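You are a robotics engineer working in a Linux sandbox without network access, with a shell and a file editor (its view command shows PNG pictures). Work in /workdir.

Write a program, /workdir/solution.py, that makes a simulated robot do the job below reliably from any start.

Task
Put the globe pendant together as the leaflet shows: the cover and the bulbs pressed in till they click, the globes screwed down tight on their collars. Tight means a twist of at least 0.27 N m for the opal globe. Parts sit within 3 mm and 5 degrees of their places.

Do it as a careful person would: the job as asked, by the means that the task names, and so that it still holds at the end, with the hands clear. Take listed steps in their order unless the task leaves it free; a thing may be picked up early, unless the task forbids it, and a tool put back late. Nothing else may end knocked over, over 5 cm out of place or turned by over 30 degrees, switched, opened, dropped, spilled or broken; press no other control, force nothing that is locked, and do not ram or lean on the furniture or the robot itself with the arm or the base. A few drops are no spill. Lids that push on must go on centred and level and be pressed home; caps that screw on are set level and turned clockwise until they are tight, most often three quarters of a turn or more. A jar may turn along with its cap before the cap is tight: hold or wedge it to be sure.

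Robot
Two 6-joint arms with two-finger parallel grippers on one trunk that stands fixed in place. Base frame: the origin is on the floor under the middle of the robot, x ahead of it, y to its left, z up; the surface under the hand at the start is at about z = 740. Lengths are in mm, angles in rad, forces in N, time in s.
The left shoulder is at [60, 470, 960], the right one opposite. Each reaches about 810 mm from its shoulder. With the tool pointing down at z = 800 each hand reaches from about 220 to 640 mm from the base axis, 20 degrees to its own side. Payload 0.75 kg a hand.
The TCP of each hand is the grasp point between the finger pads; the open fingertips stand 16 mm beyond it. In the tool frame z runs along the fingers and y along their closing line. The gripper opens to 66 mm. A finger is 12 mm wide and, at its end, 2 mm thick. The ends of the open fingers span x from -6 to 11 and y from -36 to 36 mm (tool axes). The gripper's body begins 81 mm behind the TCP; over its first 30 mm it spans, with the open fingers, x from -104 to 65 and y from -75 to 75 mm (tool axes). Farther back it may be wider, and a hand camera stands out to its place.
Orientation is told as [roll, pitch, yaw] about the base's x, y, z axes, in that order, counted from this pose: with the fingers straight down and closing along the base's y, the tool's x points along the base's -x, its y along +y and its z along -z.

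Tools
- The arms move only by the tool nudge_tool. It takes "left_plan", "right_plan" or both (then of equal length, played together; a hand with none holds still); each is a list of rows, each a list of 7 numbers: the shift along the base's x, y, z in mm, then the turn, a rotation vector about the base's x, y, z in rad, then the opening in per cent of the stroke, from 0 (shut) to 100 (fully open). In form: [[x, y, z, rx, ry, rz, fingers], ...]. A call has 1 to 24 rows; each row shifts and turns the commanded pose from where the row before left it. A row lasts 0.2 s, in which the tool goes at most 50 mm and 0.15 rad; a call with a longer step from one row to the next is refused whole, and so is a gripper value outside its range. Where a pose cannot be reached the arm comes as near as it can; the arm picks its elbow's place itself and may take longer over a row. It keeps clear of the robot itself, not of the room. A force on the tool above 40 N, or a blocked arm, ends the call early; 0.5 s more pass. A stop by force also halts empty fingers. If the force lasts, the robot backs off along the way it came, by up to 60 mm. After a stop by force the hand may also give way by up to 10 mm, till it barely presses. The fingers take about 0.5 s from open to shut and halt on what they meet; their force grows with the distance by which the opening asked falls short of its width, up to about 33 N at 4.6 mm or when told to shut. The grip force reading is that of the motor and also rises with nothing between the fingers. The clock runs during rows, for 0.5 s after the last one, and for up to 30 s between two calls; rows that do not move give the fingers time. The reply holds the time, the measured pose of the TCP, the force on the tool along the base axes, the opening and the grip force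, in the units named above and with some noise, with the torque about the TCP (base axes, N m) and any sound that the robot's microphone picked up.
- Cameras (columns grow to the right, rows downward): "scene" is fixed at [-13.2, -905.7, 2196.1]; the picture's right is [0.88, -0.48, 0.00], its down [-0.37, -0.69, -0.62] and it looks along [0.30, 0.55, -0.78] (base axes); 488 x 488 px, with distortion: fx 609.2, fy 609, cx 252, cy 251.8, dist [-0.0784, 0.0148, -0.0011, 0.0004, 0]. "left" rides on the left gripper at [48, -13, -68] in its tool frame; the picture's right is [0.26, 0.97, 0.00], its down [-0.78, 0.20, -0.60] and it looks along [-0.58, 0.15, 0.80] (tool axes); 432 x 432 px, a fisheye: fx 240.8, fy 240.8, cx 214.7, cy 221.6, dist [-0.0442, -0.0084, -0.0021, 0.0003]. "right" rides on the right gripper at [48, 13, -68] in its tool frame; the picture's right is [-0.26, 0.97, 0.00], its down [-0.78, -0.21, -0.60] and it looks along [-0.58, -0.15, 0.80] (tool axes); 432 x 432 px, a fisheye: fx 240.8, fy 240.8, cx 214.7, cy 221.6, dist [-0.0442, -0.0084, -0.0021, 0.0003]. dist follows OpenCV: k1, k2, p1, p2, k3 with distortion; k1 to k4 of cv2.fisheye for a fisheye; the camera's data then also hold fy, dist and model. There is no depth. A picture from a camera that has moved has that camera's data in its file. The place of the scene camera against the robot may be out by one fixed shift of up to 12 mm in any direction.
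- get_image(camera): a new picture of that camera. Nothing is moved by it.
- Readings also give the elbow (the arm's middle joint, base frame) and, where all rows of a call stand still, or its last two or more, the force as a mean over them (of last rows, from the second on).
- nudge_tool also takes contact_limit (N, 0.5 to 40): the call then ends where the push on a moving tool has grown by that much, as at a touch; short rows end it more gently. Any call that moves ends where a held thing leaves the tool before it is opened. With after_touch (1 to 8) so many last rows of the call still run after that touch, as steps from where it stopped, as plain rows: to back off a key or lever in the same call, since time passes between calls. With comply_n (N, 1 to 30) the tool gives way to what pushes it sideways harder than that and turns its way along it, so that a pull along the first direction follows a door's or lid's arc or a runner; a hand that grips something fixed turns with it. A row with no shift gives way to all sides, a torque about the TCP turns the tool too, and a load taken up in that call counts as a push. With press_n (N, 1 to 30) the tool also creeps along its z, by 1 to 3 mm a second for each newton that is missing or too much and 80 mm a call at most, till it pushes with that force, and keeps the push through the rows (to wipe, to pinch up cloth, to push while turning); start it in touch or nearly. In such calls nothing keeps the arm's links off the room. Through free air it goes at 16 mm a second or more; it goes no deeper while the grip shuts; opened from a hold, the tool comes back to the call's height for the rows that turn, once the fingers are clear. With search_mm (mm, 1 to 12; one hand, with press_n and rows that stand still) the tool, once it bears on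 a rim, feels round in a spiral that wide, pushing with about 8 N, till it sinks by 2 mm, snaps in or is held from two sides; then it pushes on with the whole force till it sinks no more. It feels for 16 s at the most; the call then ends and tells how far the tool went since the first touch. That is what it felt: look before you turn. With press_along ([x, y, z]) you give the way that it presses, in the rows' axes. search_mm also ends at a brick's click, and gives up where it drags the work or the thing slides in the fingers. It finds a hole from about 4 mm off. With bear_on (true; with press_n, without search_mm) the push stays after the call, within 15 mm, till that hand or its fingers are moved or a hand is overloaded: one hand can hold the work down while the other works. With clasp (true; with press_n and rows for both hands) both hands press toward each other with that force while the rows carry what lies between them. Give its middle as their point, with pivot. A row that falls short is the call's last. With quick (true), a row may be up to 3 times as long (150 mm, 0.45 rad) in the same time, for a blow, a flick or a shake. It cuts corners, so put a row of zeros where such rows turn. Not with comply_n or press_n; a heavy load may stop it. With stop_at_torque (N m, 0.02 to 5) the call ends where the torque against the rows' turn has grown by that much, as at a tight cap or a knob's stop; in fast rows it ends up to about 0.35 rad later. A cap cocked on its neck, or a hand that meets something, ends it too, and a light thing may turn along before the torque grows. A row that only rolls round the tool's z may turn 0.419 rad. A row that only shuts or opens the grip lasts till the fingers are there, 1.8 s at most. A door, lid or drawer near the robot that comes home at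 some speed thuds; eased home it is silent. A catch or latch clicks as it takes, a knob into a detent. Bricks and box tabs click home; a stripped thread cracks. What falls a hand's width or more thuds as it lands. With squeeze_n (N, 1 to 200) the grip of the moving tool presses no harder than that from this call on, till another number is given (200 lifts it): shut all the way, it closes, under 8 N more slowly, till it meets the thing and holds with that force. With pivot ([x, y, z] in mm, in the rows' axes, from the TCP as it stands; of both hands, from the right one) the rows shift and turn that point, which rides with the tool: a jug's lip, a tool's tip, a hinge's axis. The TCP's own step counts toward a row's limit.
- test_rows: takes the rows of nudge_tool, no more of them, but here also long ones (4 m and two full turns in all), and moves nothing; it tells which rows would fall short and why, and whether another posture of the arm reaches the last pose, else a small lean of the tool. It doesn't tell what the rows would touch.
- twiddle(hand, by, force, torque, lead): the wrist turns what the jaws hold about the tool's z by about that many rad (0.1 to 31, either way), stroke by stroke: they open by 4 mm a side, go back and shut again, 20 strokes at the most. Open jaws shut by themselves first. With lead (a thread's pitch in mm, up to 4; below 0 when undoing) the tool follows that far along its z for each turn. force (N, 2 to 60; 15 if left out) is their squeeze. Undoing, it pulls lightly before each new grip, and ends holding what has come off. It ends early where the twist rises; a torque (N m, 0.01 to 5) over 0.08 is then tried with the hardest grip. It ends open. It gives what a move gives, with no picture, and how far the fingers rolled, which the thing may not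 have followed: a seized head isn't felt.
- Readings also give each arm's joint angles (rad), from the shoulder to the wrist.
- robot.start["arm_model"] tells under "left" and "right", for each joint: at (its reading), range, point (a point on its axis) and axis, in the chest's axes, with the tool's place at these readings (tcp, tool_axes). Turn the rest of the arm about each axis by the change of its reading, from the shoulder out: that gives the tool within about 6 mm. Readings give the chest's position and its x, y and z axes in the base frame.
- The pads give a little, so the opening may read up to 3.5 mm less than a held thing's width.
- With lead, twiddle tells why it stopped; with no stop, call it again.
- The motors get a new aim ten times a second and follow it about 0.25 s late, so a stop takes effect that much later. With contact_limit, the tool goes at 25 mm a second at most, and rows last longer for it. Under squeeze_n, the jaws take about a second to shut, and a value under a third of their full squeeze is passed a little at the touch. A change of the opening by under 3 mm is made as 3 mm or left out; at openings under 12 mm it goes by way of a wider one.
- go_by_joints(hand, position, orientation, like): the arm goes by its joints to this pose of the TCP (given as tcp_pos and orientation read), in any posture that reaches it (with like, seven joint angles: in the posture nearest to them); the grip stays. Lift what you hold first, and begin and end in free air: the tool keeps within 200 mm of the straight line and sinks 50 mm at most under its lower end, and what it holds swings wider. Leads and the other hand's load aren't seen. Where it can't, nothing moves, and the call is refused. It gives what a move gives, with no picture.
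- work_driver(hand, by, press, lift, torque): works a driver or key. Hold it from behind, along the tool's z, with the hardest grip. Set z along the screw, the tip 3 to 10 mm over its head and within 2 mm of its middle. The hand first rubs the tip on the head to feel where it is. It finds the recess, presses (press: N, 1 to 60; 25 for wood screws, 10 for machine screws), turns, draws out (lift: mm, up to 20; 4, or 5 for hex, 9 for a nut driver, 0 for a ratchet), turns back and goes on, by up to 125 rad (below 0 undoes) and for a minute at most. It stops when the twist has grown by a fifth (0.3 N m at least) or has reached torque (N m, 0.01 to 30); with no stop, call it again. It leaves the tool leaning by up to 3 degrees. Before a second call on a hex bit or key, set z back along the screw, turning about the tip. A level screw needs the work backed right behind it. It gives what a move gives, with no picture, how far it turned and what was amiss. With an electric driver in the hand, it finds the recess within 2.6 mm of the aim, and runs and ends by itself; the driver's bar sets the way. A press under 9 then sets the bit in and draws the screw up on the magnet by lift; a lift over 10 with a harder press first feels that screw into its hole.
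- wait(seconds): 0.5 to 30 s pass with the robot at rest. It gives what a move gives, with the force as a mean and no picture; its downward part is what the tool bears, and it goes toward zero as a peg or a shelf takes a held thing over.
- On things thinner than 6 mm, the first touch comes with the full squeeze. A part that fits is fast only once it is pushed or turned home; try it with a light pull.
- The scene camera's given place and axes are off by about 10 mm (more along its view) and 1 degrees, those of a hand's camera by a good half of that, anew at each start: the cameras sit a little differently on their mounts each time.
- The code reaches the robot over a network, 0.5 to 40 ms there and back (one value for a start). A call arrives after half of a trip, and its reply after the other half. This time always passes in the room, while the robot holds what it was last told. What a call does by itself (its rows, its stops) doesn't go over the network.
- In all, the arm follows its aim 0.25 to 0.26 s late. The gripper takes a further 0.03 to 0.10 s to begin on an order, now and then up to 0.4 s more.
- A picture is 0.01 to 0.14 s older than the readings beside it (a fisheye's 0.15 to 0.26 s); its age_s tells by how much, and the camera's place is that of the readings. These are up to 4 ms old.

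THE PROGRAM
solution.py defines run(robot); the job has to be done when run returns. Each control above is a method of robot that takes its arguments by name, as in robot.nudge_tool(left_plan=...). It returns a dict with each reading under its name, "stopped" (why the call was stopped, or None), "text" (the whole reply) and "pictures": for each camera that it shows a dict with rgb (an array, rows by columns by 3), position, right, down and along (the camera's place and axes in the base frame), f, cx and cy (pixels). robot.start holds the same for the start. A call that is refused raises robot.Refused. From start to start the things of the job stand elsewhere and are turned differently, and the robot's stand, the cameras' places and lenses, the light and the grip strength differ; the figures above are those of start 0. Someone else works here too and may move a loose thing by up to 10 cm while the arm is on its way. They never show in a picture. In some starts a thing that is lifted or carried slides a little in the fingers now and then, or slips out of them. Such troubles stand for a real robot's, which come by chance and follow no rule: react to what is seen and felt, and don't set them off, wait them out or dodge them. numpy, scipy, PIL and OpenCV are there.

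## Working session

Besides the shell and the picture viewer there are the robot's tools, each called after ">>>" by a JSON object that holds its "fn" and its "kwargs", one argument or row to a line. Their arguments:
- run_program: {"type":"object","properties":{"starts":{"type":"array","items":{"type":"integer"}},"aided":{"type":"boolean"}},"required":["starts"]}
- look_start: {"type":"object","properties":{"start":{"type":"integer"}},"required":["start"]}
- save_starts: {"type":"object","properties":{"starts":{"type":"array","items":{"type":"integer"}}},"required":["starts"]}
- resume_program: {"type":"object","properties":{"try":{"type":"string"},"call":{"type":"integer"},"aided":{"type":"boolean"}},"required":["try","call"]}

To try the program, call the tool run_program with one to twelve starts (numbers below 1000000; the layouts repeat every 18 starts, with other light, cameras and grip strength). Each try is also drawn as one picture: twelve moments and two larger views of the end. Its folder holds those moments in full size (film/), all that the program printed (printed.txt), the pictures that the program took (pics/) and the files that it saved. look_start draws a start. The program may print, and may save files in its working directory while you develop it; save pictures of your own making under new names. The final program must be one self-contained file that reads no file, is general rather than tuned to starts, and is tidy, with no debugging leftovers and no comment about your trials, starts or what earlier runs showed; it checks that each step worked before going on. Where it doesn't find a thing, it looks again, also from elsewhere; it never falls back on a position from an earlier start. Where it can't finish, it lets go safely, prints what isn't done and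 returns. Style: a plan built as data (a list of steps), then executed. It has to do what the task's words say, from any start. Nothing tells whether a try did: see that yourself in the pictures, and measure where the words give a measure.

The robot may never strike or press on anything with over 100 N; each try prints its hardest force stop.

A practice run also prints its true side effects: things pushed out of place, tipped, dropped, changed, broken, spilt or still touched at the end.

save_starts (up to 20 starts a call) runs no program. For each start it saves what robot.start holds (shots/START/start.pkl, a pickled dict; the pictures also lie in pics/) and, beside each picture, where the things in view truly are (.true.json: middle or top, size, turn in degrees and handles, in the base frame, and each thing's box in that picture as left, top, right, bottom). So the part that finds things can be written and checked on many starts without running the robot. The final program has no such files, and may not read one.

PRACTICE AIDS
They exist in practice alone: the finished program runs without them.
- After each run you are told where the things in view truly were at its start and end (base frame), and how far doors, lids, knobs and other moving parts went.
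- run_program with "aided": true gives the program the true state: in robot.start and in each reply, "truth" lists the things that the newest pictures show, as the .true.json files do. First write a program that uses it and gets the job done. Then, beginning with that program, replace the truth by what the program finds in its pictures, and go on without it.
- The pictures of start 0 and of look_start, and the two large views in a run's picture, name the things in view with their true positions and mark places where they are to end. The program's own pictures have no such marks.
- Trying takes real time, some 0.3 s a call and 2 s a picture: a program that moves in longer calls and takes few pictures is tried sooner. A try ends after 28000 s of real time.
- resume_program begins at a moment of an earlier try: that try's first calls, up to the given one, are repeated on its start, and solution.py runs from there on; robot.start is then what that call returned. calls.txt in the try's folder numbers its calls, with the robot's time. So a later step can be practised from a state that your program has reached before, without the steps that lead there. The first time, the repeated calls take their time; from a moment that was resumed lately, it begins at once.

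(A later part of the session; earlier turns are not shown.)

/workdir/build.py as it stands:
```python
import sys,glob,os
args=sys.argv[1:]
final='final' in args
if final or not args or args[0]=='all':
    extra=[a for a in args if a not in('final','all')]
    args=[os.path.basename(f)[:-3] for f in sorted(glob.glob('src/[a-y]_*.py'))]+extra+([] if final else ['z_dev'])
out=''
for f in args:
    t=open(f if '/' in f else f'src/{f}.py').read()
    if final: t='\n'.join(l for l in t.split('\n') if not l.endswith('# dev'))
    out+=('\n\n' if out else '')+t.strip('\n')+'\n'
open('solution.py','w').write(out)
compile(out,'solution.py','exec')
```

```bash
cd /workdir && cat src/e_find.py src/f_world.py; python3 build.py all
```

```text
# ---------------------------------------------------------------------------------------------- finding things

CELL, CORNER, CELLS = 2.5, np.array([140.0, -720.0]), (290, 590)


def table_grid(height):
    """Points over the whole table, rows along x and columns along y."""
    return np.dstack([np.moveaxis(np.indices(CELLS), 0, -1) * CELL + CORNER, np.full(CELLS, TABLE + height)])


def mean_over(image, reach, region):
    """Each cell's mean over a region round it, given as a test of the offsets x and y."""
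    count = int(reach / CELL) + 1
    kernel = np.float32(region(*np.mgrid[-count:count + 1, -count:count + 1] * CELL))
    return cv2.filter2D(np.float32(image), -1, kernel / kernel.sum())


def ring_mean(image, inner, outer):
    return mean_over(image, outer, lambda x, y: (np.hypot(x, y) >= inner) & (np.hypot(x, y) <= outer))


def peaks(score, least, spacing):
    tops = (score >= cv2.dilate(score, np.ones((spacing, spacing), np.uint8))) & (score > least)
    kept = []
    for cell in sorted(map(tuple, np.argwhere(tops)), key=lambda cell: -score[cell]):
        if all(norm(np.subtract(cell, other)) > spacing / 2 for other in kept):
            kept.append(cell)
    return kept


def doubts(across, height, tilt_by=0.0, spin_by=0.0):
    return np.array([across, across, height, tilt_by * DEG, tilt_by * DEG, spin_by * DEG])


def spot_collars(view):
    grid = table_grid(9)
    brass = view.sample(view.maps["brass"] * view.clear, view.project(grid))
    score = ring_mean(brass, 13, 19) - np.maximum(0.7 * ring_mean(brass, 0, 6), ring_mean(brass, 26, 31))
    for cell in peaks(score, 0.35, 13)[:10]:
        yield Fit([view], collar_outline, frame(grid[cell] - 4.5 * UP), doubts(30, 30), (3, 2, 1.5))


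def spot_globes(view):
    depth = cv2.distanceTransform(np.uint8(view.maps["white"] * view.clear > 0.5), cv2.DIST_L2, 5)
    for cell in peaks(depth, 6, 13)[:40]:
        guess = view.at_height(cell[::-1], TABLE + FOOT["globe"])
        radius = view.focal[0] * 30 / norm(guess - view.eye)
        if 0.55 < depth[cell] / radius < 1.3 and radius > 10:
            yield Fit([view], globe_outline, frame(guess), doubts(40, 40), (int(radius / 2), 4, 2, 1.5))


class Sighting:
    """What one picture tells of a thing: its pose before the camera, and how firmly the edges hold it there."""

    def __init__(self, kind, view, fit):
        self.kind, self.view, self.pose = kind, view, inverse(view.pose) @ fit.pose
        root = np.linalg.qr(np.vstack([fit.equations * (20 / fit.hits) ** 0.25, np.diag([2.5] + [0] * 7)]), "r")
        self.firmness, self.rest = root[1:7, 1:7] @ np.kron(np.eye(2), view.pose[:3, :3]), root[1:7, 7]

    @property
    def place(self):
        return (self.view.pose @ self.pose)[:3, 3]


def sightings_in(view):
    found = []
    for kind, spot in (("collar", spot_collars), ("globe", spot_globes)):
        for fit in spot(view):
            if (fit.support > 0.7 and fit.seen > 0.7 and abs(fit.place[2] - TABLE - FOOT[kind]) < 70
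                    and all(norm(fit.place - other.place) > 25 for other in found)):
                found.append(Sighting(kind, view, fit))
    return found


def clusters(sightings, radius):
    groups, rest = [], list(sightings)
    while rest:
        places, kinds = np.array([s.place for s in rest]), np.array([s.kind for s in rest])
        close = (norm((places - places[:, None])[..., :2]) < radius) & (kinds == kinds[:, None])
        groups.append([s for s, member in zip(rest, close[close.sum(1).argmax()]) if member])
        rest = [s for s in rest if s not in groups[-1]]
    return groups


def calibrate_mount(arm, views):
    """Find how the camera sits on the hand from how it sees the open fingers."""
    nominal = MOUNTS[arm.hand]
    views = [view.altered(pose=nominal, clear=view.lens, maps={"dark": ramp(view.maps["dark"], 0, 0.25)})
             for view in views if view.arm is arm]
    best = max((Fit(views, lambda eye: fingers_outline(eye, views[0].width), frame([0, y, z]), doubts(8, 8, 0.4, 0.4),
                    (25, 12, 6, 3, 2)) for y, z in product((-7, 0, 7), repeat=2)), key=lambda fit: fit.support)
    if best.support < 0.6:
        raise Setback(f"the {arm.hand} camera does not show the fingers")
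    mount = inverse(best.pose) @ nominal
    arm.errors[9:] = np.r_[(mount - nominal)[:3, 3], turn_of(mount @ inverse(nominal))]


def calibrate_joints(arms, views, groups):
    """Find the errors of both arms with which the sightings of each thing agree."""
    sightings = [s for group in groups for s in group]
    group_of = np.repeat(np.arange(len(groups)), [len(group) for group in groups])
    seen, firmness, rest, q = (np.array(column) for column in
                               zip(*[(s.pose, s.firmness, s.rest, s.view.q) for s in sightings]))
    owners = [np.array([s.view.arm is arm for s in sightings]) for arm in arms]
    heights = np.array([TABLE + FOOT.get(group[0].kind, 0) for group in groups])
    leeway = np.array([1.5 if group[0].kind == "globe" else 0.3 for group in groups])
    usual = np.tile(np.r_[np.array([1, 0.5, 0.5, 2.5, 1.5, 3]) * DEG, 4.5, 4.5, 3], 2)
    first = np.array([[*np.median([s.place for s in group], 0), bearing((group[0].view.pose @ group[0].pose)[:, 0])]
                      for group in groups])

    def misfit(x):
        things, expected = x[18:].reshape(-1, 4), np.zeros_like(seen)
        poses = frame(things[:, :3], rot(2, things[:, 3]))[group_of]
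        for arm, own, errors in zip(arms, owners, (x[:18] * usual).reshape(2, 9)):
            expected[own] = inverse(arm.pose_at(q[own], errors) @ arm.mount()) @ poses[own]
        twist = expected @ inverse(seen)
        off = np.column_stack([(expected - seen)[:, :3, 3],
                               (twist[:, [2, 0, 1], [1, 2, 0]] - twist[:, [1, 2, 0], [2, 0, 1]]) / 2])
        return np.r_[(np.einsum("nij,nj->ni", firmness, off) + rest).ravel(), (things[:, 2] - heights) / leeway,
                     things[:, 3] - first[:, 3], np.repeat(x[:18] / 4, 16)]

    guess = np.r_[np.ravel([arm.errors[:9] for arm in arms]) / usual, first.ravel()]
    for loss, scale in (("soft_l1", 2.0), ("cauchy", 2.0)):
        guess = least_squares(misfit, guess, loss=loss, f_scale=scale, x_scale="jac", max_nfev=40).x
    for arm, errors in zip(arms, (guess[:18] * usual).reshape(2, 9)):
        arm.errors[:9] = errors
    for view in views:
        view.locate()
    note("bundle", len(seen), np.median(norm(misfit(guess)[:6 * len(seen)].reshape(-1, 6))).round(2))  # dev
    return [Thing(group[0].kind, frame(x[:3], rot(2, x[3]))) for group, x in zip(groups, guess[18:].reshape(-1, 4))]
def from_above(views, height, image_of):
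    """The pictures laid over each other as a map of the table, sharp for what lies at this height."""
    coarse, total, weights = cv2.resize(table_grid(height), None, fx=0.2, fy=0.2), 0, 1e-6
    for view in views:
        fine = cv2.resize(np.float32(np.dstack([view.project(coarse), 300 / norm(coarse - view.eye)])), CELLS[::-1])
        weight = np.atleast_3d(view.sample(view.clear, fine[..., :2]) * fine[..., 2] ** 2)
        total, weights = total + weight * np.atleast_3d(view.sample(image_of(view), fine[..., :2])), weights + weight
    return np.squeeze(total / weights)


def slab_score(image, solid, spin):
    """How much an oblong of the solid's size stands out from its surroundings."""
    (a, b), c, s = solid[3:5], np.cos(spin), np.sin(spin)

    def band(low, high):
        return mean_over(image, np.hypot(a, b) + 20, lambda x, y: np.abs(
            np.maximum(np.abs(c * x + s * y) - a, np.abs(c * y - s * x) - b) - (low + high) / 2) < (high - low) / 2)

    return np.minimum(band(-a, 0), band(-12, 0)) - band(4, 16)


def find_slabs(views):
    """The canopy, then the holders."""
    image, slabs = from_above(views, 16, lambda view: view.maps["brass"]), []
    grid, spins = table_grid(0), np.arange(0, 180, 6) * DEG
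    for kind in ("canopy", "globe holder", "bulb holder"):
        scores = np.dstack([slab_score(image, SOLIDS[kind][0], spin) for spin in spins])
        fits = [Fit(views, OUTLINES[kind], frame(grid[cell], rot(2, spins[scores[cell].argmax()])),
                    doubts(10, 0, 0, 5), (8, 4, 2), lambda pose: Solids([Thing(kind, pose)]))
                for cell in peaks(scores.max(2), 0.15, 15)[:4]]
        best = max(fits, key=lambda fit: fit.sure, default=None)
        if best and best.sure > 0.35:
            slabs.append(Thing(kind, best.pose))
        elif kind == "canopy":
            raise Setback("the canopy was not found")
    return slabs


def fit_thing(thing, others, views, doubt, reaches=(6, 3, 2), outline=None):
    """Fit a thing's outline, leaving out what it or other things hide."""
    others = [other for other in others if other is not thing]
    return Fit(views, outline or OUTLINES[thing.kind], thing.pose, doubt, reaches,
               lambda pose: Solids([*others, Thing(thing.kind, pose)]))


def calibrate(arms, views):
    """First by the round parts, which show in single pictures, then by these and the slabs together."""
    for arm in arms:
        calibrate_mount(arm, views)
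    for view in views:
        view.locate()
    sightings = [sighting for view in views for sighting in sightings_in(view)]
    for radius in (35, 20):
        groups = [group for group in clusters(sightings, radius) if len(group) > 1]
        if len(groups) < 3:
            raise Setback("too few parts were seen")
        things = calibrate_joints(arms, views, groups)
    things += find_slabs(views)
    for _ in range(2):
        groups = []
        for thing in things:
            fits = [(view, fit_thing(thing, things, [view], doubts(5, 5, 0.5, 0.5), (8, 4, 2, 1.5)))
                    for view in views if norm(view.eye - thing.place) < 600]
            groups.append([Sighting(thing.kind, view, fit) for view, fit in fits if fit.sure > 0.5])
        things = calibrate_joints(arms, views, [group for group in groups if group])


def likely_places(views, kind, solids):
    """Where the map of the table shows a patch of about the part's size and colour."""
    heights = {"globe": (34, 48), "collar": (9, 25), "cover": (16, 34), "bulb": range(10, 60, 8)}[kind]
    scores = []
    for height in heights:
        if kind == "bulb":
            image = from_above(views, height, lambda view: np.dstack([view.colour, view.maps["thing"]]))
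            core = ring_mean(image, 0, 5)
            score = 1.5 * core[..., 3] ** 3 * norm(core - ring_mean(image, 10, 15))
        elif kind == "collar":
            image = from_above(views, height, lambda view: view.maps["brass"])
            score = ring_mean(image, 13, 19) - ring_mean(image, 25, 30)
        else:
            material, size = {"globe": ("white", 28), "cover": ("dark", 20)}[kind]
            image = from_above(views, height, lambda view: view.maps[material])
            score = ring_mean(image, 0, size) - 1.5 * ring_mean(image, size + 10, size + 18)
        likely = score >= min(0.15, score.max())
        score[likely] *= solids.gap(table_grid(height)[likely]) > 5
        scores.append(score)
    scores = np.dstack(scores)
    return [np.r_[CORNER + np.multiply(cell, CELL), TABLE + heights[scores[cell].argmax()]]
            for cell in peaks(scores.max(2), 0.15, 9)[:16 if kind == "bulb" else 8]]


# The ways in which a part can lie: its axes and the height of its middle.
RESTS = {"cover": [(np.eye(3), 10), (rot(0, np.pi / 2), 18), (rot(1, np.pi / 2), 23)], "collar": [(np.eye(3), 4.5)],
         "bulb": [(np.eye(3), 21), (rot(0, np.pi / 2), 7.5)], "globe": [(np.eye(3), 34)]}
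SEATS = {"cover": np.array([[0, 0, 26.0]]), "collar": SOCKETS - 12.5 * UP, "bulb": SOCKETS + 12 * UP,
         "globe": SOCKETS + 26 * UP}


class World:
    """What is known of the table: the canopy and the parts fitted to it, the holders and the loose parts."""

    def __init__(self):
        self.canopy, self.holders, self.loose, self.fitted = None, [], [], []
        self.bare, self.usable = np.zeros(CELLS), np.zeros(CELLS)

    def seat(self, kind, number):
        return self.canopy.pose @ frame(SEATS[kind][number])

    def vacant(self, kind):
        return [number for number in range(len(SEATS[kind])) if (kind, number) not in self.fitted]

    def things(self, but=None):
        fitted = [Thing(kind, self.seat(kind, number)) for kind, number in self.fitted if (kind, number) != but]
        return [thing for thing in [self.canopy, *self.holders, *self.loose, *fitted] if thing and thing is not but]

    def ground(self, place, but=None, radius=3.0):
        """The height of what a foot of this radius would stand on under the place."""
        heights = np.arange(TABLE, max(place[2], TABLE + 1), 0.5)
        points = arc(place * [1, 1, 0], *square_to(UP), radius) + heights[:, None, None] * UP
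        return heights[Solids(self.things(but)).gap(points).min(1) < 0.25].max(initial=TABLE)

    def at_rest(self, part, pose):
        """A part's measured pose, set upright and onto its ground if it nearly is so."""
        if tilt(pose) > 7 * DEG:
            return pose
        pose = frame(pose[:3, 3], swing(pose[:3, 2], UP) @ pose[:3, :3])
        foot = pose[:3, 3] - FOOT[part.kind] * UP
        drop = min((foot[2] - self.ground(foot + 4 * UP, part, radius) for radius in (1, 5, 14)), key=abs)
        return shifted(pose, -drop * UP) if abs(drop) < 3 else pose

    def read(self, views):
        canopy, *self.holders = find_slabs(views)
        if self.canopy and canopy.pose[:, 0] @ self.canopy.pose[:, 0] < 0:
            canopy.pose = canopy.pose @ frame(axes=rot(2, np.pi))
        self.canopy, self.loose = canopy, []
        self.bare = from_above(views, 0, lambda view: view.maps["table"])
        groups = clusters([sighting for view in views for sighting in sightings_in(view)], 18)
        for kind in ("globe", "cover", "collar", "bulb"):
            if self.vacant(kind):
                places = [np.median([s.place for s in group], 0) for group in groups if group[0].kind == kind]
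                self.find_parts(views, kind, places + likely_places(views, kind, Solids(self.things())))
        explained = np.array([Solids(self.things()).gap(rows) < 25 for rows in np.split(table_grid(10), 10)])
        self.usable = CELL * cv2.distanceTransform(np.uint8((self.bare > 0.5) | np.vstack(explained)), cv2.DIST_L2, 5)

    def has_changed(self, view, place, also=()):
        """Whether a picture shows something round a place where the table should be bare."""
        grid = table_grid(0)
        points = grid[(norm((grid - place)[..., :2]) < 75) & (self.bare > 0.85)]
        points = points[view.sees(points) & (view.shows("thing", points) > 0.7)] if len(points) else points
        return len(points) and np.sum(~Solids([*self.things(), *also]).hides(points, view.eye, 6)) * CELL ** 2 > 250

    def ways_to_lie(self, kind, place):
        ground, poses = self.ground(place), []
        for number, (axes, height) in enumerate(RESTS[kind]):
            for spin in np.arange(0, 180 if kind == "cover" else 360 if number else 1, 22.5) * DEG:
                poses.append(frame([*place[:2], ground + height], rot(2, spin) @ axes))
        return poses

    def find_parts(self, views, kind, places):
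        doubt = doubts(8, 4, *{"cover": (2, 15), "collar": (3, 0), "bulb": (3, 12), "globe": (0, 0)}[kind])
        fits = []
        for poses in (self.ways_to_lie(kind, place) for place in places):
            place = poses[0][:3, 3]
            near = sorted((view for view in views if view.sees(place)), key=lambda view: norm(view.eye - place))
            if kind != "cover":
                near = [view for view in near if view.shows("dark", arc(place, *square_to(UP), 15)).mean() < 0.5]
            if len(near) > 1:
                rough = max((Fit(near[:4], OUTLINES[kind], pose, doubt, (6, 3, 2)) for pose in poses),
                            key=lambda fit: fit.sure)
                fit = fit_thing(Thing(kind, rough.pose), self.things(), near[:7], doubt, (4, 2, 1.5))
                around = (arc(fit.place, *square_to(UP), 55)[:, :2] - CORNER) / CELL
                fit.sure *= 0.7 + 0.3 * ramp(View.sample(self.bare, around[:, ::-1]).mean(), 0.1, 0.35)
                fits.append(fit)
        self.spare = getattr(self, "spare", {}) | {kind: []}  # dev
        for fit in sorted(fits, key=lambda fit: -fit.sure):
            core = apply(fit.pose, np.outer([-10, 0, 10, 18] if kind == "bulb" else [0], UP))
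            if fit.sure > 0.4 and Solids(self.things()).gap(core).min() > 0.5:
                if sum(part.kind == kind for part in self.loose) < len(self.vacant(kind)):
                    self.loose.append(Thing(kind, self.at_rest(Thing(kind, fit.pose), fit.pose), fit.sure))
                else:  # dev
                    self.spare[kind].append((round(float(fit.sure), 2), fit.place.round().tolist()))  # dev
```

>>> {"fn": "run_program", "kwargs": {
  "starts": [2,3,14,17],
  "aided": true
}}

```text
start 2: the program ran to its end; ended at 893 s after 714 calls; force stops 0; side effects: pl bulb0 is still touched; picture: runs/016_start2/film.png
truly, at the start (base frame, mm): pendant canopy middle [562.0, 60.0, 803.0], turned -103.0 degrees; brass collar middle [377.0, -81.0, 744.0], turned 108.0 degrees; brass collar middle [343.0, 192.0, 744.0], turned -68.0 degrees; brass collar middle [331.0, 117.0, 744.0], turned -58.0 degrees; brass collar middle [348.0, 314.0, 744.0], turned -101.0 degrees; terminal cover middle [254.0, -151.0, 750.0], turned 40.0 degrees; capsule bulb middle [409.0, -389.0, 761.0], turned 45.0 degrees; opal globe middle [408.0, 93.0, 772.0], turned -38.0 degrees; capsule bulb middle [570.0, -330.0, 761.0], turned -33.0 degrees; opal globe middle [580.0, 427.0, 786.0], turned -123.0 degrees; capsule bulb middle [413.0, -14.0, 761.0], turned 19.0 degrees; opal globe middle [492.0, 329.0, 772.0], turned -105.0 degrees; capsule bulb middle [419.0, -193.0, 761.0], turned 98.0 degrees; opal globe middle [482.0, 483.0, 772.0], turned 21.0 degrees; bulb holder middle [490.0, -270.0, 750.0], turned -90.0 degrees
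truly, at the end (base frame, mm): pendant canopy middle [561.0, 56.0, 803.0], turned -104.0 degrees; brass collar middle [525.0, -90.0, 819.0], turned 127.0 degrees; brass collar middle [575.0, 115.0, 854.0], turned -2.0 degrees; brass collar middle [548.0, -3.0, 854.0], turned -145.0 degrees; brass collar middle [597.0, 202.0, 819.0], turned -4.0 degrees; terminal cover middle [561.0, 56.0, 766.0], turned -104.0 degrees; capsule bulb middle [527.0, -89.0, 845.0], turned -102.0 degrees; opal globe middle [408.0, 93.0, 772.0], turned -38.0 degrees; capsule bulb middle [570.0, -330.0, 761.0], turned -33.0 degrees; opal globe middle [580.0, 427.0, 786.0], turned -123.0 degrees; capsule bulb middle [413.0, -14.0, 761.0], turned 19.0 degrees; opal globe middle [492.0, 329.0, 772.0], turned -105.0 degrees; capsule bulb middle [419.0, -193.0, 761.0], turned 98.0 degrees; opal globe middle [482.0, 483.0, 772.0], turned 21.0 degrees; bulb holder middle [490.0, -270.0, 750.0], turned -90.0 degrees; leaflet middle [814.0, -36.0, 873.0], turned -91.0 degrees
While trying to set collar 3 on: the right arm was stopped: stopped in row 6 (right hand): the held thing left the tool; the commanded pose is now the measured one.
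While trying to set collar 3 on: the right arm was stopped: stopped in row 2 (right hand): it sank and bears again, or is held from two sides; the commanded pose is now the measured one.
DEV STOP the right arm was stopped: stopped in row 2 (right hand): it sank and bears again, or is held from two sides; the commanded pose is now the measured one 636 STEP press bulb 1 in
real 1535 s, cpu 70 s, 714 calls, 117 pics (194 s)

start 3: the program ran to its end; ended at 1212 s after 995 calls; force stops 0; side effects: none; picture: runs/016_start3/film.png
truly, at the start (base frame, mm): pendant canopy middle [549.0, 115.0, 803.0], turned 88.0 degrees; brass collar middle [449.0, 250.0, 744.0], turned -177.0 degrees; brass collar middle [282.0, 46.0, 744.0], turned 130.0 degrees; brass collar middle [386.0, 112.0, 744.0], turned 154.0 degrees; brass collar middle [434.0, 26.0, 744.0], turned 30.0 degrees; terminal cover middle [341.0, -82.0, 750.0], turned 64.0 degrees; capsule bulb middle [628.0, -104.0, 761.0], turned -35.0 degrees; opal globe middle [417.0, 423.0, 786.0], turned 38.0 degrees; capsule bulb middle [430.0, -303.0, 761.0], turned -117.0 degrees; opal globe middle [488.0, 538.0, 772.0], turned 91.0 degrees; capsule bulb middle [365.0, 45.0, 761.0], turned 36.0 degrees; opal globe middle [340.0, 239.0, 772.0], turned 63.0 degrees; capsule bulb middle [468.0, -345.0, 761.0], turned 88.0 degrees; opal globe middle [616.0, 522.0, 772.0], turned -24.0 degrees; bulb holder middle [384.0, -241.0, 750.0], turned -81.0 degrees; globe holder middle [495.0, 410.0, 752.0], turned -90.0 degrees
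truly, at the end (base frame, mm): pendant canopy middle [545.0, 115.0, 803.0], turned 88.0 degrees; brass collar middle [550.0, 266.0, 819.0], turned 126.0 degrees; brass collar middle [548.0, 175.0, 854.0], turned 150.0 degrees; brass collar middle [543.0, 56.0, 854.0], turned -147.0 degrees; brass collar middle [540.0, -35.0, 819.0], turned 4.0 degrees; terminal cover middle [545.0, 115.0, 766.0], turned 89.0 degrees; capsule bulb middle [327.0, -7.0, 761.0], turned 85.0 degrees; opal globe middle [417.0, 423.0, 786.0], turned 38.0 degrees; capsule bulb middle [544.0, 55.0, 879.0], turned 88.0 degrees; opal globe middle [488.0, 538.0, 772.0], turned 91.0 degrees; capsule bulb middle [550.0, 265.0, 844.0], turned 89.0 degrees; opal globe middle [340.0, 239.0, 772.0], turned 63.0 degrees; capsule bulb middle [541.0, -35.0, 844.0], turned -90.0 degrees; opal globe middle [616.0, 522.0, 772.0], turned -24.0 degrees; bulb holder middle [384.0, -241.0, 750.0], turned -81.0 degrees; globe holder middle [495.0, 410.0, 752.0], turned -90.0 degrees
While trying to press the cover on: the left arm was stopped: stopped in row 2 (left hand): it sank and bears again, or is held from two sides; the commanded pose is now the measured one.
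While trying to set collar 1 on: the right arm was stopped: stopped in row 2 (right hand): it sank and bears again, or is held from two sides; the commanded pose is now the measured one.
DEV STOP things round a bulb have moved 887 STEP press bulb 4 in
real 1978 s, cpu 79 s, 995 calls, 160 pics (258 s)

start 14: the program ran to its end; ended at 706 s after 571 calls; force stops 0; side effects: pl bulb0 is still touched; picture: runs/016_start14/film.png
truly, at the start (base frame, mm): pendant canopy middle [610.0, -114.0, 803.0], turned -86.0 degrees; brass collar middle [388.0, -54.0, 744.0], turned 123.0 degrees; brass collar middle [319.0, 198.0, 744.0], turned 113.0 degrees; brass collar middle [507.0, -105.0, 744.0], turned -89.0 degrees; brass collar middle [463.0, -21.0, 744.0], turned 79.0 degrees; terminal cover middle [591.0, -389.0, 750.0], turned -59.0 degrees; capsule bulb middle [532.0, -421.0, 761.0], turned -162.0 degrees; opal globe middle [638.0, 320.0, 772.0], turned -79.0 degrees; capsule bulb middle [359.0, -111.0, 761.0], turned -105.0 degrees; opal globe middle [413.0, 290.0, 786.0], turned -66.0 degrees; capsule bulb middle [474.0, -518.0, 761.0], turned 118.0 degrees; opal globe middle [530.0, 227.0, 786.0], turned -42.0 degrees; capsule bulb middle [469.0, -349.0, 761.0], turned -127.0 degrees; opal globe middle [353.0, 35.0, 772.0], turned 63.0 degrees; bulb holder middle [423.0, -259.0, 750.0], turned -71.0 degrees; globe holder middle [457.0, 273.0, 752.0], turned -89.0 degrees
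truly, at the end (base frame, mm): pendant canopy middle [610.0, -114.0, 803.0], turned -86.0 degrees; brass collar middle [614.0, -174.0, 854.0], turned 137.0 degrees; brass collar middle [599.0, 37.0, 819.0], turned -35.0 degrees; brass collar middle [621.0, -263.0, 819.0], turned -109.0 degrees; brass collar middle [607.0, -54.0, 854.0], turned 34.0 degrees; terminal cover middle [610.0, -114.0, 766.0], turned -85.0 degrees; capsule bulb middle [593.0, -277.0, 920.0], turned 94.0 degrees; opal globe middle [638.0, 320.0, 772.0], turned -79.0 degrees; capsule bulb middle [359.0, -111.0, 761.0], turned -105.0 degrees; opal globe middle [413.0, 290.0, 786.0], turned -66.0 degrees; capsule bulb middle [304.0, -570.0, 748.0], turned 92.0 degrees; opal globe middle [530.0, 227.0, 786.0], turned -42.0 degrees; capsule bulb middle [469.0, -349.0, 761.0], turned -127.0 degrees; opal globe middle [353.0, 35.0, 772.0], turned 63.0 degrees; bulb holder middle [423.0, -259.0, 750.0], turned -71.0 degrees; globe holder middle [457.0, 273.0, 752.0], turned -89.0 degrees
While trying to press bulb 1 in: the right arm was stopped: stopped in row 2 (right hand): it sank and bears again, or is held from two sides; the commanded pose is now the measured one.
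While trying to press bulb 1 in: things round a bulb have moved.
DEV STOP the bulb has shifted too far in the fingers 490 STEP press bulb 1 in
real 1198 s, cpu 53 s, 571 calls, 101 pics (173 s)

start 17: the program ran to its end; ended at 693 s after 549 calls; force stops 0; side effects: pl bulb0 is still touched; picture: runs/016_start17/film.png
truly, at the start (base frame, mm): pendant canopy middle [514.0, -51.0, 803.0], turned -90.0 degrees; brass collar middle [364.0, -163.0, 744.0], turned 110.0 degrees; brass collar middle [357.0, 107.0, 744.0], turned -57.0 degrees; brass collar middle [604.0, -170.0, 744.0], turned 170.0 degrees; brass collar middle [279.0, 5.0, 744.0], turned -11.0 degrees; terminal cover middle [405.0, -94.0, 750.0], turned 11.0 degrees; capsule bulb middle [466.0, -503.0, 761.0], turned 83.0 degrees; opal globe middle [386.0, 368.0, 772.0], turned 94.0 degrees; capsule bulb middle [390.0, -433.0, 761.0], turned -107.0 degrees; opal globe middle [546.0, 375.0, 772.0], turned 169.0 degrees; capsule bulb middle [428.0, -294.0, 761.0], turned -35.0 degrees; opal globe middle [432.0, 270.0, 786.0], turned -71.0 degrees; capsule bulb middle [558.0, -448.0, 761.0], turned 126.0 degrees; opal globe middle [635.0, 216.0, 772.0], turned -161.0 degrees; bulb holder middle [545.0, -357.0, 750.0], turned -105.0 degrees; globe holder middle [472.0, 260.0, 752.0], turned -87.0 degrees
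truly, at the end (base frame, mm): pendant canopy middle [514.0, -51.0, 803.0], turned -90.0 degrees; brass collar middle [514.0, -111.0, 854.0], turned 159.0 degrees; brass collar middle [514.0, 100.0, 819.0], turned -47.0 degrees; brass collar middle [514.0, -201.0, 819.0], turned -150.0 degrees; brass collar middle [514.0, 10.0, 854.0], turned 49.0 degrees; terminal cover middle [514.0, -51.0, 766.0], turned -90.0 degrees; capsule bulb middle [478.0, -200.0, 919.0], turned 84.0 degrees; opal globe middle [386.0, 368.0, 772.0], turned 94.0 degrees; capsule bulb middle [390.0, -433.0, 761.0], turned -107.0 degrees; opal globe middle [546.0, 375.0, 772.0], turned 169.0 degrees; capsule bulb middle [428.0, -294.0, 761.0], turned -35.0 degrees; opal globe middle [432.0, 270.0, 786.0], turned -71.0 degrees; capsule bulb middle [558.0, -448.0, 761.0], turned 126.0 degrees; opal globe middle [635.0, 216.0, 772.0], turned -161.0 degrees; bulb holder middle [545.0, -357.0, 750.0], turned -105.0 degrees; globe holder middle [472.0, 260.0, 752.0], turned -87.0 degrees
While trying to press bulb 1 in: the right arm was stopped: stopped in row 2 (right hand): it sank and bears again, or is held from two sides; the commanded pose is now the measured one.
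While trying to press bulb 1 in: things round a bulb have moved.
DEV STOP the bulb has shifted too far in the fingers 499 STEP press bulb 1 in
real 1158 s, cpu 55 s, 549 calls, 91 pics (156 s)
```

```bash
cd /workdir && grep -v "^    " runs/016_start3/notes.txt | grep -v " lower " | cut -c1-220
```

```text
1 STEP find the parts
64 bundle 46 0.86
64 bundle 46 0.86
64 bundle 75 1.13
64 bundle 74 1.15
64 SURVEY 
64 STEP bring the parts within reach
64 stranded []
64 STEP press the cover on
64 PICK left cover [343.3 -76.9 750. ] cost 5.59 lean 50->50 open 62.00
68 spot cover [ 0.8 -1.1 -0.9] 0.69 1.00 0.94
72 spot cover [ 0.7 -0.1 -0.4] 0.63 1.00 0.86
79 gripped 44.70 [ 0.4 -0.2  0.7] TRUE [-3.8 -3.   1.3] y64 t0
83 held [-0.1  0.2 -0.1] [ 0.  -0.3  0.1] 0.84 57 59 w 44.70
86 held [ 0.   0.1 -0.3] [ 0.2 -0.2  0.1] 0.73 54 51 w 44.70
86 canopy [ 0.9  0.1 -0. ] [ 0.  -0.1  0.4] 0.70 0.52
89 held [-0.   0.1 -0.1] [ 0.  -0.1 -0.4] 0.66 44 46 w 44.70
89 canopy [ 0.2 -0.3 -0.2] [-0.  -0.1 -0.1] 0.67 0.33
104    hover [ -0.3   1.  -16.7] 13
114 held [ 0.1 -0.  -0.3] [ 0.3 -0.2  0.1] 0.80 54 56 w 44.70
114 canopy [-0.   0.5 -0.1] [ 0.3 -0.   0.7] 0.69 0.33
129    hover [  0.4  -0.1 -16.7] 13
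134 SETBACK the left arm was stopped: stopped in row 2 (left hand): it sank and bears again, or is held from two sides; the commanded pose is now the measured one
140 held [-0.1  0.1 -0.5] [-0.3  4.3 -0.1] 0.70 15 49 w 44.70
150 spot cover [ 1.6 -0.5 -1.9] 0.74 1.00 1.00
150 PARKED cover [331.7 611.2 748.1] TRUE [ 6.3 -3.2  1.9] y-112 t0
213 SURVEY 
213 STEP press the cover on
213 PICK left cover [330.4 610.9 750. ] cost 5.31 lean 50->50 open 62.00
217 spot cover [ 1.6  0.3 -1.8] 0.74 1.00 1.00
221 spot cover [-1.1  0.5 -1. ] 0.53 1.00 0.71
230 gripped 44.70 [0.  1.  1.1] TRUE [ 6.1 -4.8  2.8] y-112 t0
234 held [-0.4  0.4  0.1] [-0.3  0.5  0.1] 0.79 37 55 w 44.70
238 held [ 0.2 -0.  -0.2] [0.2 0.2 0.1] 0.80 56 56 w 44.70
238 canopy [ 0.9 -0.4  0. ] [-0.  -0.2  0.1] 0.69 0.56
241 held [ 0.2 -0.1 -0.2] [ 0.2  0.1 -0. ] 0.73 53 51 w 44.70
241 canopy [ 0.3  0.8 -0.3] [0.3 0.  0.9] 0.71 0.33
250    hover [ -0.1  -0.  -15.8] 8
259    push 9 [ 0.3 -0.1 -0.3] [-2.9  2.2 16.4]  TRUE [-1.8 -6.2  1.3] y89 t1
260 HEARD snap
260    push 13 [ 0.8 -0.4  0.4] [-4.4  4.2 21.8] snap TRUE [-1.8 -6.2  0.3] y89 t0
265 canopy [-2.3 -0.4  0.9] [-0.1  0.3 -0.9] 0.56 0.19
265 CHECK cover 0 [ 0.1  0.1 -0.3] tilt 0.83 0.66 0.89 TRUE [ 1.6 -6.6 -0.9] y89 t0
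265 STEP set collar 1 on
265 PICK right collar [435.4  31.6 744.5] cost 0.88 lean 25->25 open 58.00
271 spot collar [-0.1  0.1 -0.6] 0.75 1.00 1.00
275 spot collar [ 0.2 -0.2 -0.3] 0.75 1.00 1.00
282 gripped 39.90 [0.8 0.1 0.4] TRUE [-1.6 -5.6  0.3] y30 t0
286 held [-0.  -0.   0.8] [ 0.4 -0.6 -0.2] 0.91 65 69 w 39.90
289 held [-0.2 -0.   0.5] [ 0.2 -0.6 -0.1] 0.89 65 68 w 39.70
289 canopy [ 1.5  0.4 -0.1] [ 0.  -0.6 -0.2] 0.81 0.33
292 held [-0.  -0.   0.2] [ 0.1 -0.2 -0. ] 0.93 69 71 w 39.70
292 canopy [-0.2 -0.6 -0.4] [-0.1 -0.6 -0.1] 0.66 0.25
307    hover [  0.    0.  -20.6] 13
317 held [-1.1  0.1  0.5] [-0.1  0.6  0. ] 0.88 36 67 w 38.90
317 canopy [-0.   0.2 -0.3] [-0.1 -0.6  0. ] 0.77 0.29
332    hover [  0.2   0.2 -19.9] 13
337 SETBACK the right arm was stopped: stopped in row 2 (right hand): it sank and bears again, or is held from two sides; the commanded pose is now the measured one
342 held [-0.1 -0.1 -0.4] [ 0.1  0.9 -0. ] 0.86 61 65 w 38.90
354 spot collar [ 0.1 -0.1 -0.9] 0.75 1.00 1.00
354 PARKED collar [330.3 -57.9 743.6] TRUE [-2.3 -5.1  0.4] y74 t0
421 SURVEY 
421 STEP set collar 1 on
421 PICK right collar [330.3 -58.8 744.5] cost 1.37 lean 25->25 open 58.00
424 spot collar [ 0.2  0.8 -0.8] 0.75 1.00 1.00
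428 spot collar [-0.  -0.  -0.7] 0.75 1.00 1.00
447 gripped 39.10 [0.3 1.  1.4] TRUE [-2.4 -5.9  2. ] y74 t0
451 held [ 0.1 -0.1  0. ] [ 0.1  0.1 -0.1] 0.84 63 64 w 39.10
454 held [ 0.  -0.1  0.2] [ 0.3 -0.3 -0.2] 0.91 68 69 w 39.10
454 canopy [ 0.6 -0.2 -0.3] [-0.1 -0.6 -0.1] 0.83 0.33
457 held [ 0.1 -0.   0.1] [-0. -0. -0.] 0.87 66 66 w 39.10
457 canopy [-0.1 -0.1 -0.3] [-0.1 -0.6  0.1] 0.67 0.26
466    hover [  0.2  -0.4 -20.8] 8
477 held [-0.2 -0.1 -0.3] [-0.6 16.3  0.4] 1.00 16 76 w 38.90
477 canopy [-0.4 -0.1 -0. ] [-0.1 -0.6 -0.1] 0.77 0.30
488    hover [ -0.    0.1 -19.1] 10
496 canopy [ 0.1 -0.2 -0.4] [-0.1 -0.7 -0.1] 0.69 0.31
496 CHECK collar 0 [-0.3  0.3 -0.3] tilt 0.87 0.92 0.92 TRUE [-1.6 -7.  -0.3] y4 t0
496 STEP set collar 2 on
496 PICK left collar [446.7 255.1 744.5] cost 0.60 lean 15->15 open 58.00
502 spot collar [ 0.3 -0.2 -0.4] 0.75 1.00 1.00
506 spot collar [-0.1  0.1 -0.2] 0.75 1.00 1.00
514 gripped 40.30 [-0.7  0.1 -0.2] TRUE [ 2.  -5.1  0.1] y-177 t0
518 held [-0.1  0.   0.4] [ 0.1 -0.4 -0.1] 0.88 65 67 w 40.30
521 held [-0.1  0.   0.4] [-0.  -0.3 -0.1] 0.97 73 74 w 40.30
521 canopy [-0.3  0.4 -0.4] [-0.  -0.3  0.2] 0.83 0.51
524 held [-0.   0.   0.2] [-0.  -0.1 -0.1] 0.97 74 74 w 40.30
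524 canopy [ 0.2  0.1 -0.5] [-0.  -0.1  0.1] 0.79 0.25
533    hover [  0.3   0.  -19.5] 8
545 canopy [ 0.4 -0.3 -0.1] [-0.  -0.2  0. ] 0.78 0.21
545 CHECK collar 1 [-0.1  0.3 -0.5] tilt 0.59 0.81 1.00 TRUE [ 2.3 -6.1 -0.3] y126 t0
545 STEP set collar 3 on
545 PICK left collar [385.6 116.5 744.5] cost 1.00 lean 20->20 open 58.00
549 spot collar [ 0.2 -0.  -0.3] 0.75 1.00 1.00
553 spot collar [ 0.1  0.1 -0.3] 0.75 1.00 1.00
559 gripped 39.30 [ 0.3 -0.4  0. ] TRUE [ 0.1 -3.6  1.2] y154 t0
563 held [-0.1  0.2  0.1] [-0.  -0.4  0. ] 0.88 66 67 w 39.30
566 held [-0.   0.   0.2] [ 0.1 -0.3  0. ] 0.91 69 69 w 39.30
566 canopy [-0.4  0.1  0.4] [ 0.  -0.2 -0.3] 0.81 0.35
569 held [0. 0. 0.] [ 0.1 -0.2  0. ] 0.91 69 69 w 39.30
569 canopy [-0.5  0.2  0. ] [-0.  -0.2  0.1] 0.73 0.29
575    hover [  0.3  -0.3 -19.8] 5
587 canopy [0.4 0.1 0. ] [ 0.1 -0.2  0.1] 0.74 0.23
587 CHECK collar 2 [-0.1  0.2 -0.3] tilt 0.75 0.78 1.00 TRUE [-0.7 -6.4 -0.5] y-147 t0
587 STEP set collar 4 on
587 PICK left collar [283.1  49.3 744.5] cost 0.49 lean 10->10 open 58.00
591 spot collar [ 0.1 -0.3 -0.4] 0.75 1.00 1.00
595 spot collar [-0.2 -0.  -0.7] 0.75 1.00 1.00
609 gripped 38.90 [ 0.1 -0.9  1.8] TRUE [-0.1 -3.   1.5] y130 t0
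613 held [-0.4  0.1  0.3] [-0.2 -0.5  0. ] 0.91 68 69 w 38.90
616 held [-0.3  0.1  0.3] [-0.2 -0.5  0. ] 0.91 68 69 w 38.90
616 canopy [-0.1 -0.3  0.2] [-0.  -0.3 -0.1] 0.81 0.53
619 held [-0.2  0.   0.3] [-0.1 -0.2 -0. ] 0.92 69 70 w 38.90
619 canopy [ 0.2  0.2 -0.6] [ 0.  -0.3  0. ] 0.79 0.33
623    hover [ -0.1  -0.3 -19.1] 3
633 canopy [-0.2 -0.  -0.2] [ 0.  -0.1  0. ] 0.80 0.30
633 CHECK collar 3 [0.  0.1 0.5] tilt 0.23 0.84 1.00 TRUE [ 1.7 -7.3 -0.3] y150 t0
633 STEP press bulb 1 in
640 spot bulb [-0.1  0.5  0.1] 0.54 0.80 0.88
644 spot bulb [ 0.3 -0.5  0.2] 0.48 0.88 0.75
644 inspect bulb [ 474.  -338.7  761. ] t2 y84 0.52775836 TRUE [-6.  -6.3  0. ] y88 t0
650 spot bulb [-0.8 -0.6 -0. ] 0.54 0.80 0.88
653 spot bulb [0.2 0.4 0.3] 0.45 0.88 0.70
653 inspect bulb [ 473.6 -338.7  761. ] t1 y87 1.3339117 TRUE [-5.6 -6.3  0. ] y88 t0
653 PICK right bulb [ 473.6 -338.7  761. ] cost 1.02 lean 30->30 open 31.00
658 spot bulb [-1.4 -0.2 -0. ] 0.49 0.80 0.80
662 spot bulb [ 0.6  0.3 -0. ] 0.48 0.80 0.78
669 gripped 13.00 [ 0.2 -1.1 -0.1] TRUE [-5.8 -5.5  0.1] y88 t0
673 held [ 0.3  0.  -0.5] [-0.3  0.5  0.4] 0.61 57 60 w 13.00
677 held [ 0.2  0.  -0.8] [-0.5  0.6 -1.9] 0.67 51 66 w 12.80
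677 canopy [ 0.4 -0.6 -0.3] [-0.1 -0.6 -0.2] 0.78 0.37
680 held [ 0.1 -0.  -0.4] [-0.2  0.2 -0.4] 0.60 58 59 w 12.80
680 canopy [ 0.1  0.2 -0.1] [-0.1 -0.5  0. ] 0.74 0.31
695    hover [-0.7  0.7 -7.9] 13
704 held [ 0.8 -0.  -1.2] [-0.4  0.9 -1.9] 0.54 41 53 w 13.00
704 canopy [-1.2 -0.4 -0. ] [-0.  -0.5 -0.1] 0.75 0.31
715    hover [  0.4   0.3 -12.2] 10
723    push 9 [ 1.4  1.4 -1.2] [-1.4 -2.3  8.8]  TRUE [-2.1 -8.4  0.9] y-90 t5
724    push 13 [ 3.7  4.  -1.3] [6.8 5.8 8.5]  TRUE [-4.1 -9.4  0.9] y-90 t1
725    push 16 [ 3.4  3.9 -1.1] [ 0.8 -0.4 19.6]  TRUE [-4.1 -9.4  0.9] y-90 t1
726 HEARD snap
726    push 19 [3.4 4.  0.1] [ 5.2  4.5 22.1] snap TRUE [-4.1 -9.4 -0.1] y-90 t1
731 canopy [ 0.   0.4 -0.2] [-0.  -0.4 -0. ] 0.75 0.20
731 CHECK bulb 0 [-0.  -0.   0.1] tilt 0.58 0.43 0.78 TRUE [-0.4 -7.2  0.1] y-90 t0
731 STEP press bulb 2 in
736 spot bulb [ 0.4  1.1 -0.1] 0.62 0.80 1.00
740 spot bulb [-0.3  0.1 -0.3] 0.59 0.88 0.93
740 inspect bulb [366.2  50.3 761. ] t1 y36 0.14437252 TRUE [-1.2 -5.3  0. ] y36 t0
747 spot bulb [-1.3 -0.9 -0.1] 0.55 0.80 0.90
751 spot bulb [ 0.2 -0.4 -0.1] 0.48 0.88 0.75
751 inspect bulb [365.6  50.  761. ] t1 y37 1.338048 TRUE [-0.6 -5.   0. ] y36 t0
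751 PICK left bulb [365.6  50.  761. ] cost 1.07 lean 15->15 open 31.00
756 spot bulb [ 0.5 -1.1 -0.2] 0.62 0.80 1.00
760 spot bulb [-0.5  0.1  0.1] 0.62 0.80 1.00
766 gripped 13.00 [-0.1 -0.3  0.7] TRUE [-0.6 -4.   0. ] y36 t0
770 held [ 0.1 -0.   0.2] [-0.8 -0.   1.2] 0.79 53 57 w 13.00
773 held [ 0.4 -0.1 -0.1] [-0.2 -0.   0.7] 0.68 49 49 w 13.00
773 canopy [ 0.4 -0.1 -0.3] [ 0.1 -0.2  0.3] 0.81 0.28
776 held [0.1 0.  0.1] [-0.1 -0.3 -0.5] 0.75 54 54 w 13.00
776 canopy [-0.  -0.1 -0.6] [ 0.  -0.2 -0.1] 0.80 0.27
785    hover [ -0.1  -0.3 -12.4] 8
796 held [ 0.1 -0.  -0.2] [0.1 0.  0.8] 0.76 52 55 w 13.00
796 canopy [ 0.2  0.  -0.6] [ 0.  -0.2  0.1] 0.77 0.28
800    hover [  0.3   0.1 -10.6] 3
807    push 9 [ 0.8 -0.3 -1.5] [-3.4  0.6 11.1]  TRUE [ 1.2 -6.5  1.6] y89 t4
808    push 13 [ 1.1 -0.1 -1.6] [10.  -4.9 11.1]  TRUE [ 1.2 -6.5  1.6] y89 t3
809    push 16 [ 2.6 -0.7 -1.5] [12.1 -3.9 13. ]  TRUE [ 0.2 -6.5  1.6] y89 t1
810    push 19 [ 3.1 -0.9 -0.9] [-2.8  1.1 18.5]  TRUE [ 0.2 -6.5  1.6] y89 t1
811 HEARD snap
811    push 22 [ 3.4 -0.7  0.4] [-1.4 -0.2 21.1] snap TRUE [ 0.2 -6.5  0.6] y89 t2
816 canopy [-0.  -0.2 -0.2] [ 0.1 -0.1  0. ] 0.71 0.21
816 CHECK bulb 1 [0.  0.1 1.5] tilt 0.12 0.66 0.86 TRUE [ 2.6 -6.7  0. ] y89 t0
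816 STEP press bulb 3 in
823 spot bulb [-0.6  0.1 -0.2] 0.62 0.80 1.00
826 spot bulb [-0.5  0.2  0.4] 0.54 0.88 0.84
826 inspect bulb [ 435.7 -296.8  761. ] t1 y63 0.10631367 TRUE [-5.7 -6.2  0. ] y-117 t0
832 spot bulb [-1.4  0.2 -0.1] 0.54 0.80 0.88
835 spot bulb [ 0.3 -0.   0.2] 0.55 0.88 0.86
835 inspect bulb [ 435.  -296.5  761. ] t1 y64 1.7479023 TRUE [-5.  -6.5  0. ] y-117 t0
835 PICK right bulb [ 435.  -296.5  761. ] cost 3.71 lean 45->45 open 31.00
841 spot bulb [ 0.4  0.2 -0. ] 0.50 0.58 0.93
845 spot bulb [-0.3  0.   0. ] 0.49 0.84 0.79
854 gripped 13.00 [0.3 0.3 1.8] TRUE [-5.2 -5.7  0. ] y-117 t1
858 held [ 0.4  0.  -0. ] [-0.2  0.6 -1.4] 0.68 57 63 w 13.00
862 held [-0.  -0.1  0.2] [1.  0.2 0.2] 0.62 56 57 w 13.00
862 canopy [-0.1 -0.7 -0.5] [-0.2 -0.5 -0.5] 0.68 0.28
865 held [ 0.2  0.  -0.1] [0.1 0.5 0.2] 0.55 53 51 w 13.00
865 canopy [ 0.1  0.7 -0.2] [-0.  -0.5  0.1] 0.68 0.31
873    hover [  0.3  -0.3 -11.2] 7
882 HEARD snap
882    push 9 [ 0.7  0.8 -0.2] [-5.9 -8.3 17.6] snap TRUE [-0.7 -6.7  0.2] y88 t3
887 canopy [-0.5  0.2 -0.3] [-0.1 -0.3  0.1] 0.57 0.27
887 CHECK bulb 2 [-0.1  0.1  0.4] tilt 0.45 0.42 0.73 TRUE [ 0.8 -7.2  0.2] y88 t0
887 STEP press bulb 4 in
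892 spot bulb [-0.2 -0.8 -0.1] 0.51 0.80 0.82
896 spot bulb [-0.5  0.  -1.1] 0.51 0.88 0.80
896 inspect bulb [630.  -95.9 761. ] t2 y-32 0.03323446 TRUE [-2.  -8.1  0. ] y-35 t0
901 spot bulb [ 2.1 -0.1  0.1] 0.43 0.80 0.70
904 spot bulb [0.1 0.2 0.2] 0.39 0.84 0.62
904 inspect bulb [631.3 -95.5 761. ] t1 y-34 0.8631762 TRUE [-3.3 -8.5  0. ] y-35 t0
909 spot bulb [0.3 1.9 0.2] 0.48 0.80 0.78
912 spot bulb [-0.5 -0.8  1.2] 0.33 0.88 0.52
912 inspect bulb [631.1 -95.3 761. ] t1 y-35 0.9650989 TRUE [-3.1 -8.7  0. ] y-35 t0
917 spot bulb [0.3 1.6 0.3] 0.51 0.84 0.81
920 spot bulb [-0.4 -0.7  0.9] 0.36 0.88 0.57
920 inspect bulb [631.1 -95.2 761. ] t1 y-35 1.0894921 TRUE [-3.1 -8.8  0. ] y-35 t0
920 PICK right bulb [631.1 -95.2 761. ] cost 2.12 lean 30->30 open 31.00
925 spot bulb [ 0.6 -0.6 -0.1] 0.48 0.80 0.78
929 spot bulb [-0.2  0.2 -0.1] 0.43 0.80 0.70
938 gripped 13.00 [-0.   0.3  1.2] TRUE [-3.6 -8.4  0.2] y-35 t0
942 held [-0.1 -0.1 -1.5] [ 0.   0.6 -1.9] 0.71 57 70 w 13.00
946 held [ 0.2 -0.  -0.9] [0.5 0.9 0.1] 0.65 51 64 w 13.00
955 spot bulb [-0. -0.  0.] 0.54 0.80 0.88
955 PARKED bulb [328.8  -1.4 761. ] TRUE [-1.8 -5.6 -0. ] y85 t0
960 spot bulb [-0.2 -1.4 -0.1] 0.37 0.80 0.60
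964 spot bulb [-0.4 -0.4 -0.3] 0.33 0.88 0.52
964 inspect bulb [328.   -3.3 761. ] t1 y85 0.22948064 TRUE [-1.  -3.7  0. ] y85 t0
971 spot bulb [ 0.9  1.6 -0.2] 0.52 0.80 0.85
975 spot bulb [-0.5 -0.  -0.7] 0.54 0.88 0.84
975 inspect bulb [328.2  -2.1 761. ] t1 y85 0.4941315 TRUE [-1.2 -4.9  0. ] y85 t0
983 spot bulb [-0.2 -1.3 -0.1] 0.49 0.80 0.80
986 spot bulb [-0.2 -0.1 -0.2] 0.46 0.88 0.73
986 inspect bulb [328.1  -2.7 761. ] t1 y85 0.78236365 TRUE [-1.1 -4.3  0. ] y85 t0
993 spot bulb [-1.2  0.9 -0.1] 0.43 0.80 0.70
996 spot bulb [ 0.5 -0.  -0.9] 0.22 0.88 0.34
996 SETBACK things round a bulb have moved
```

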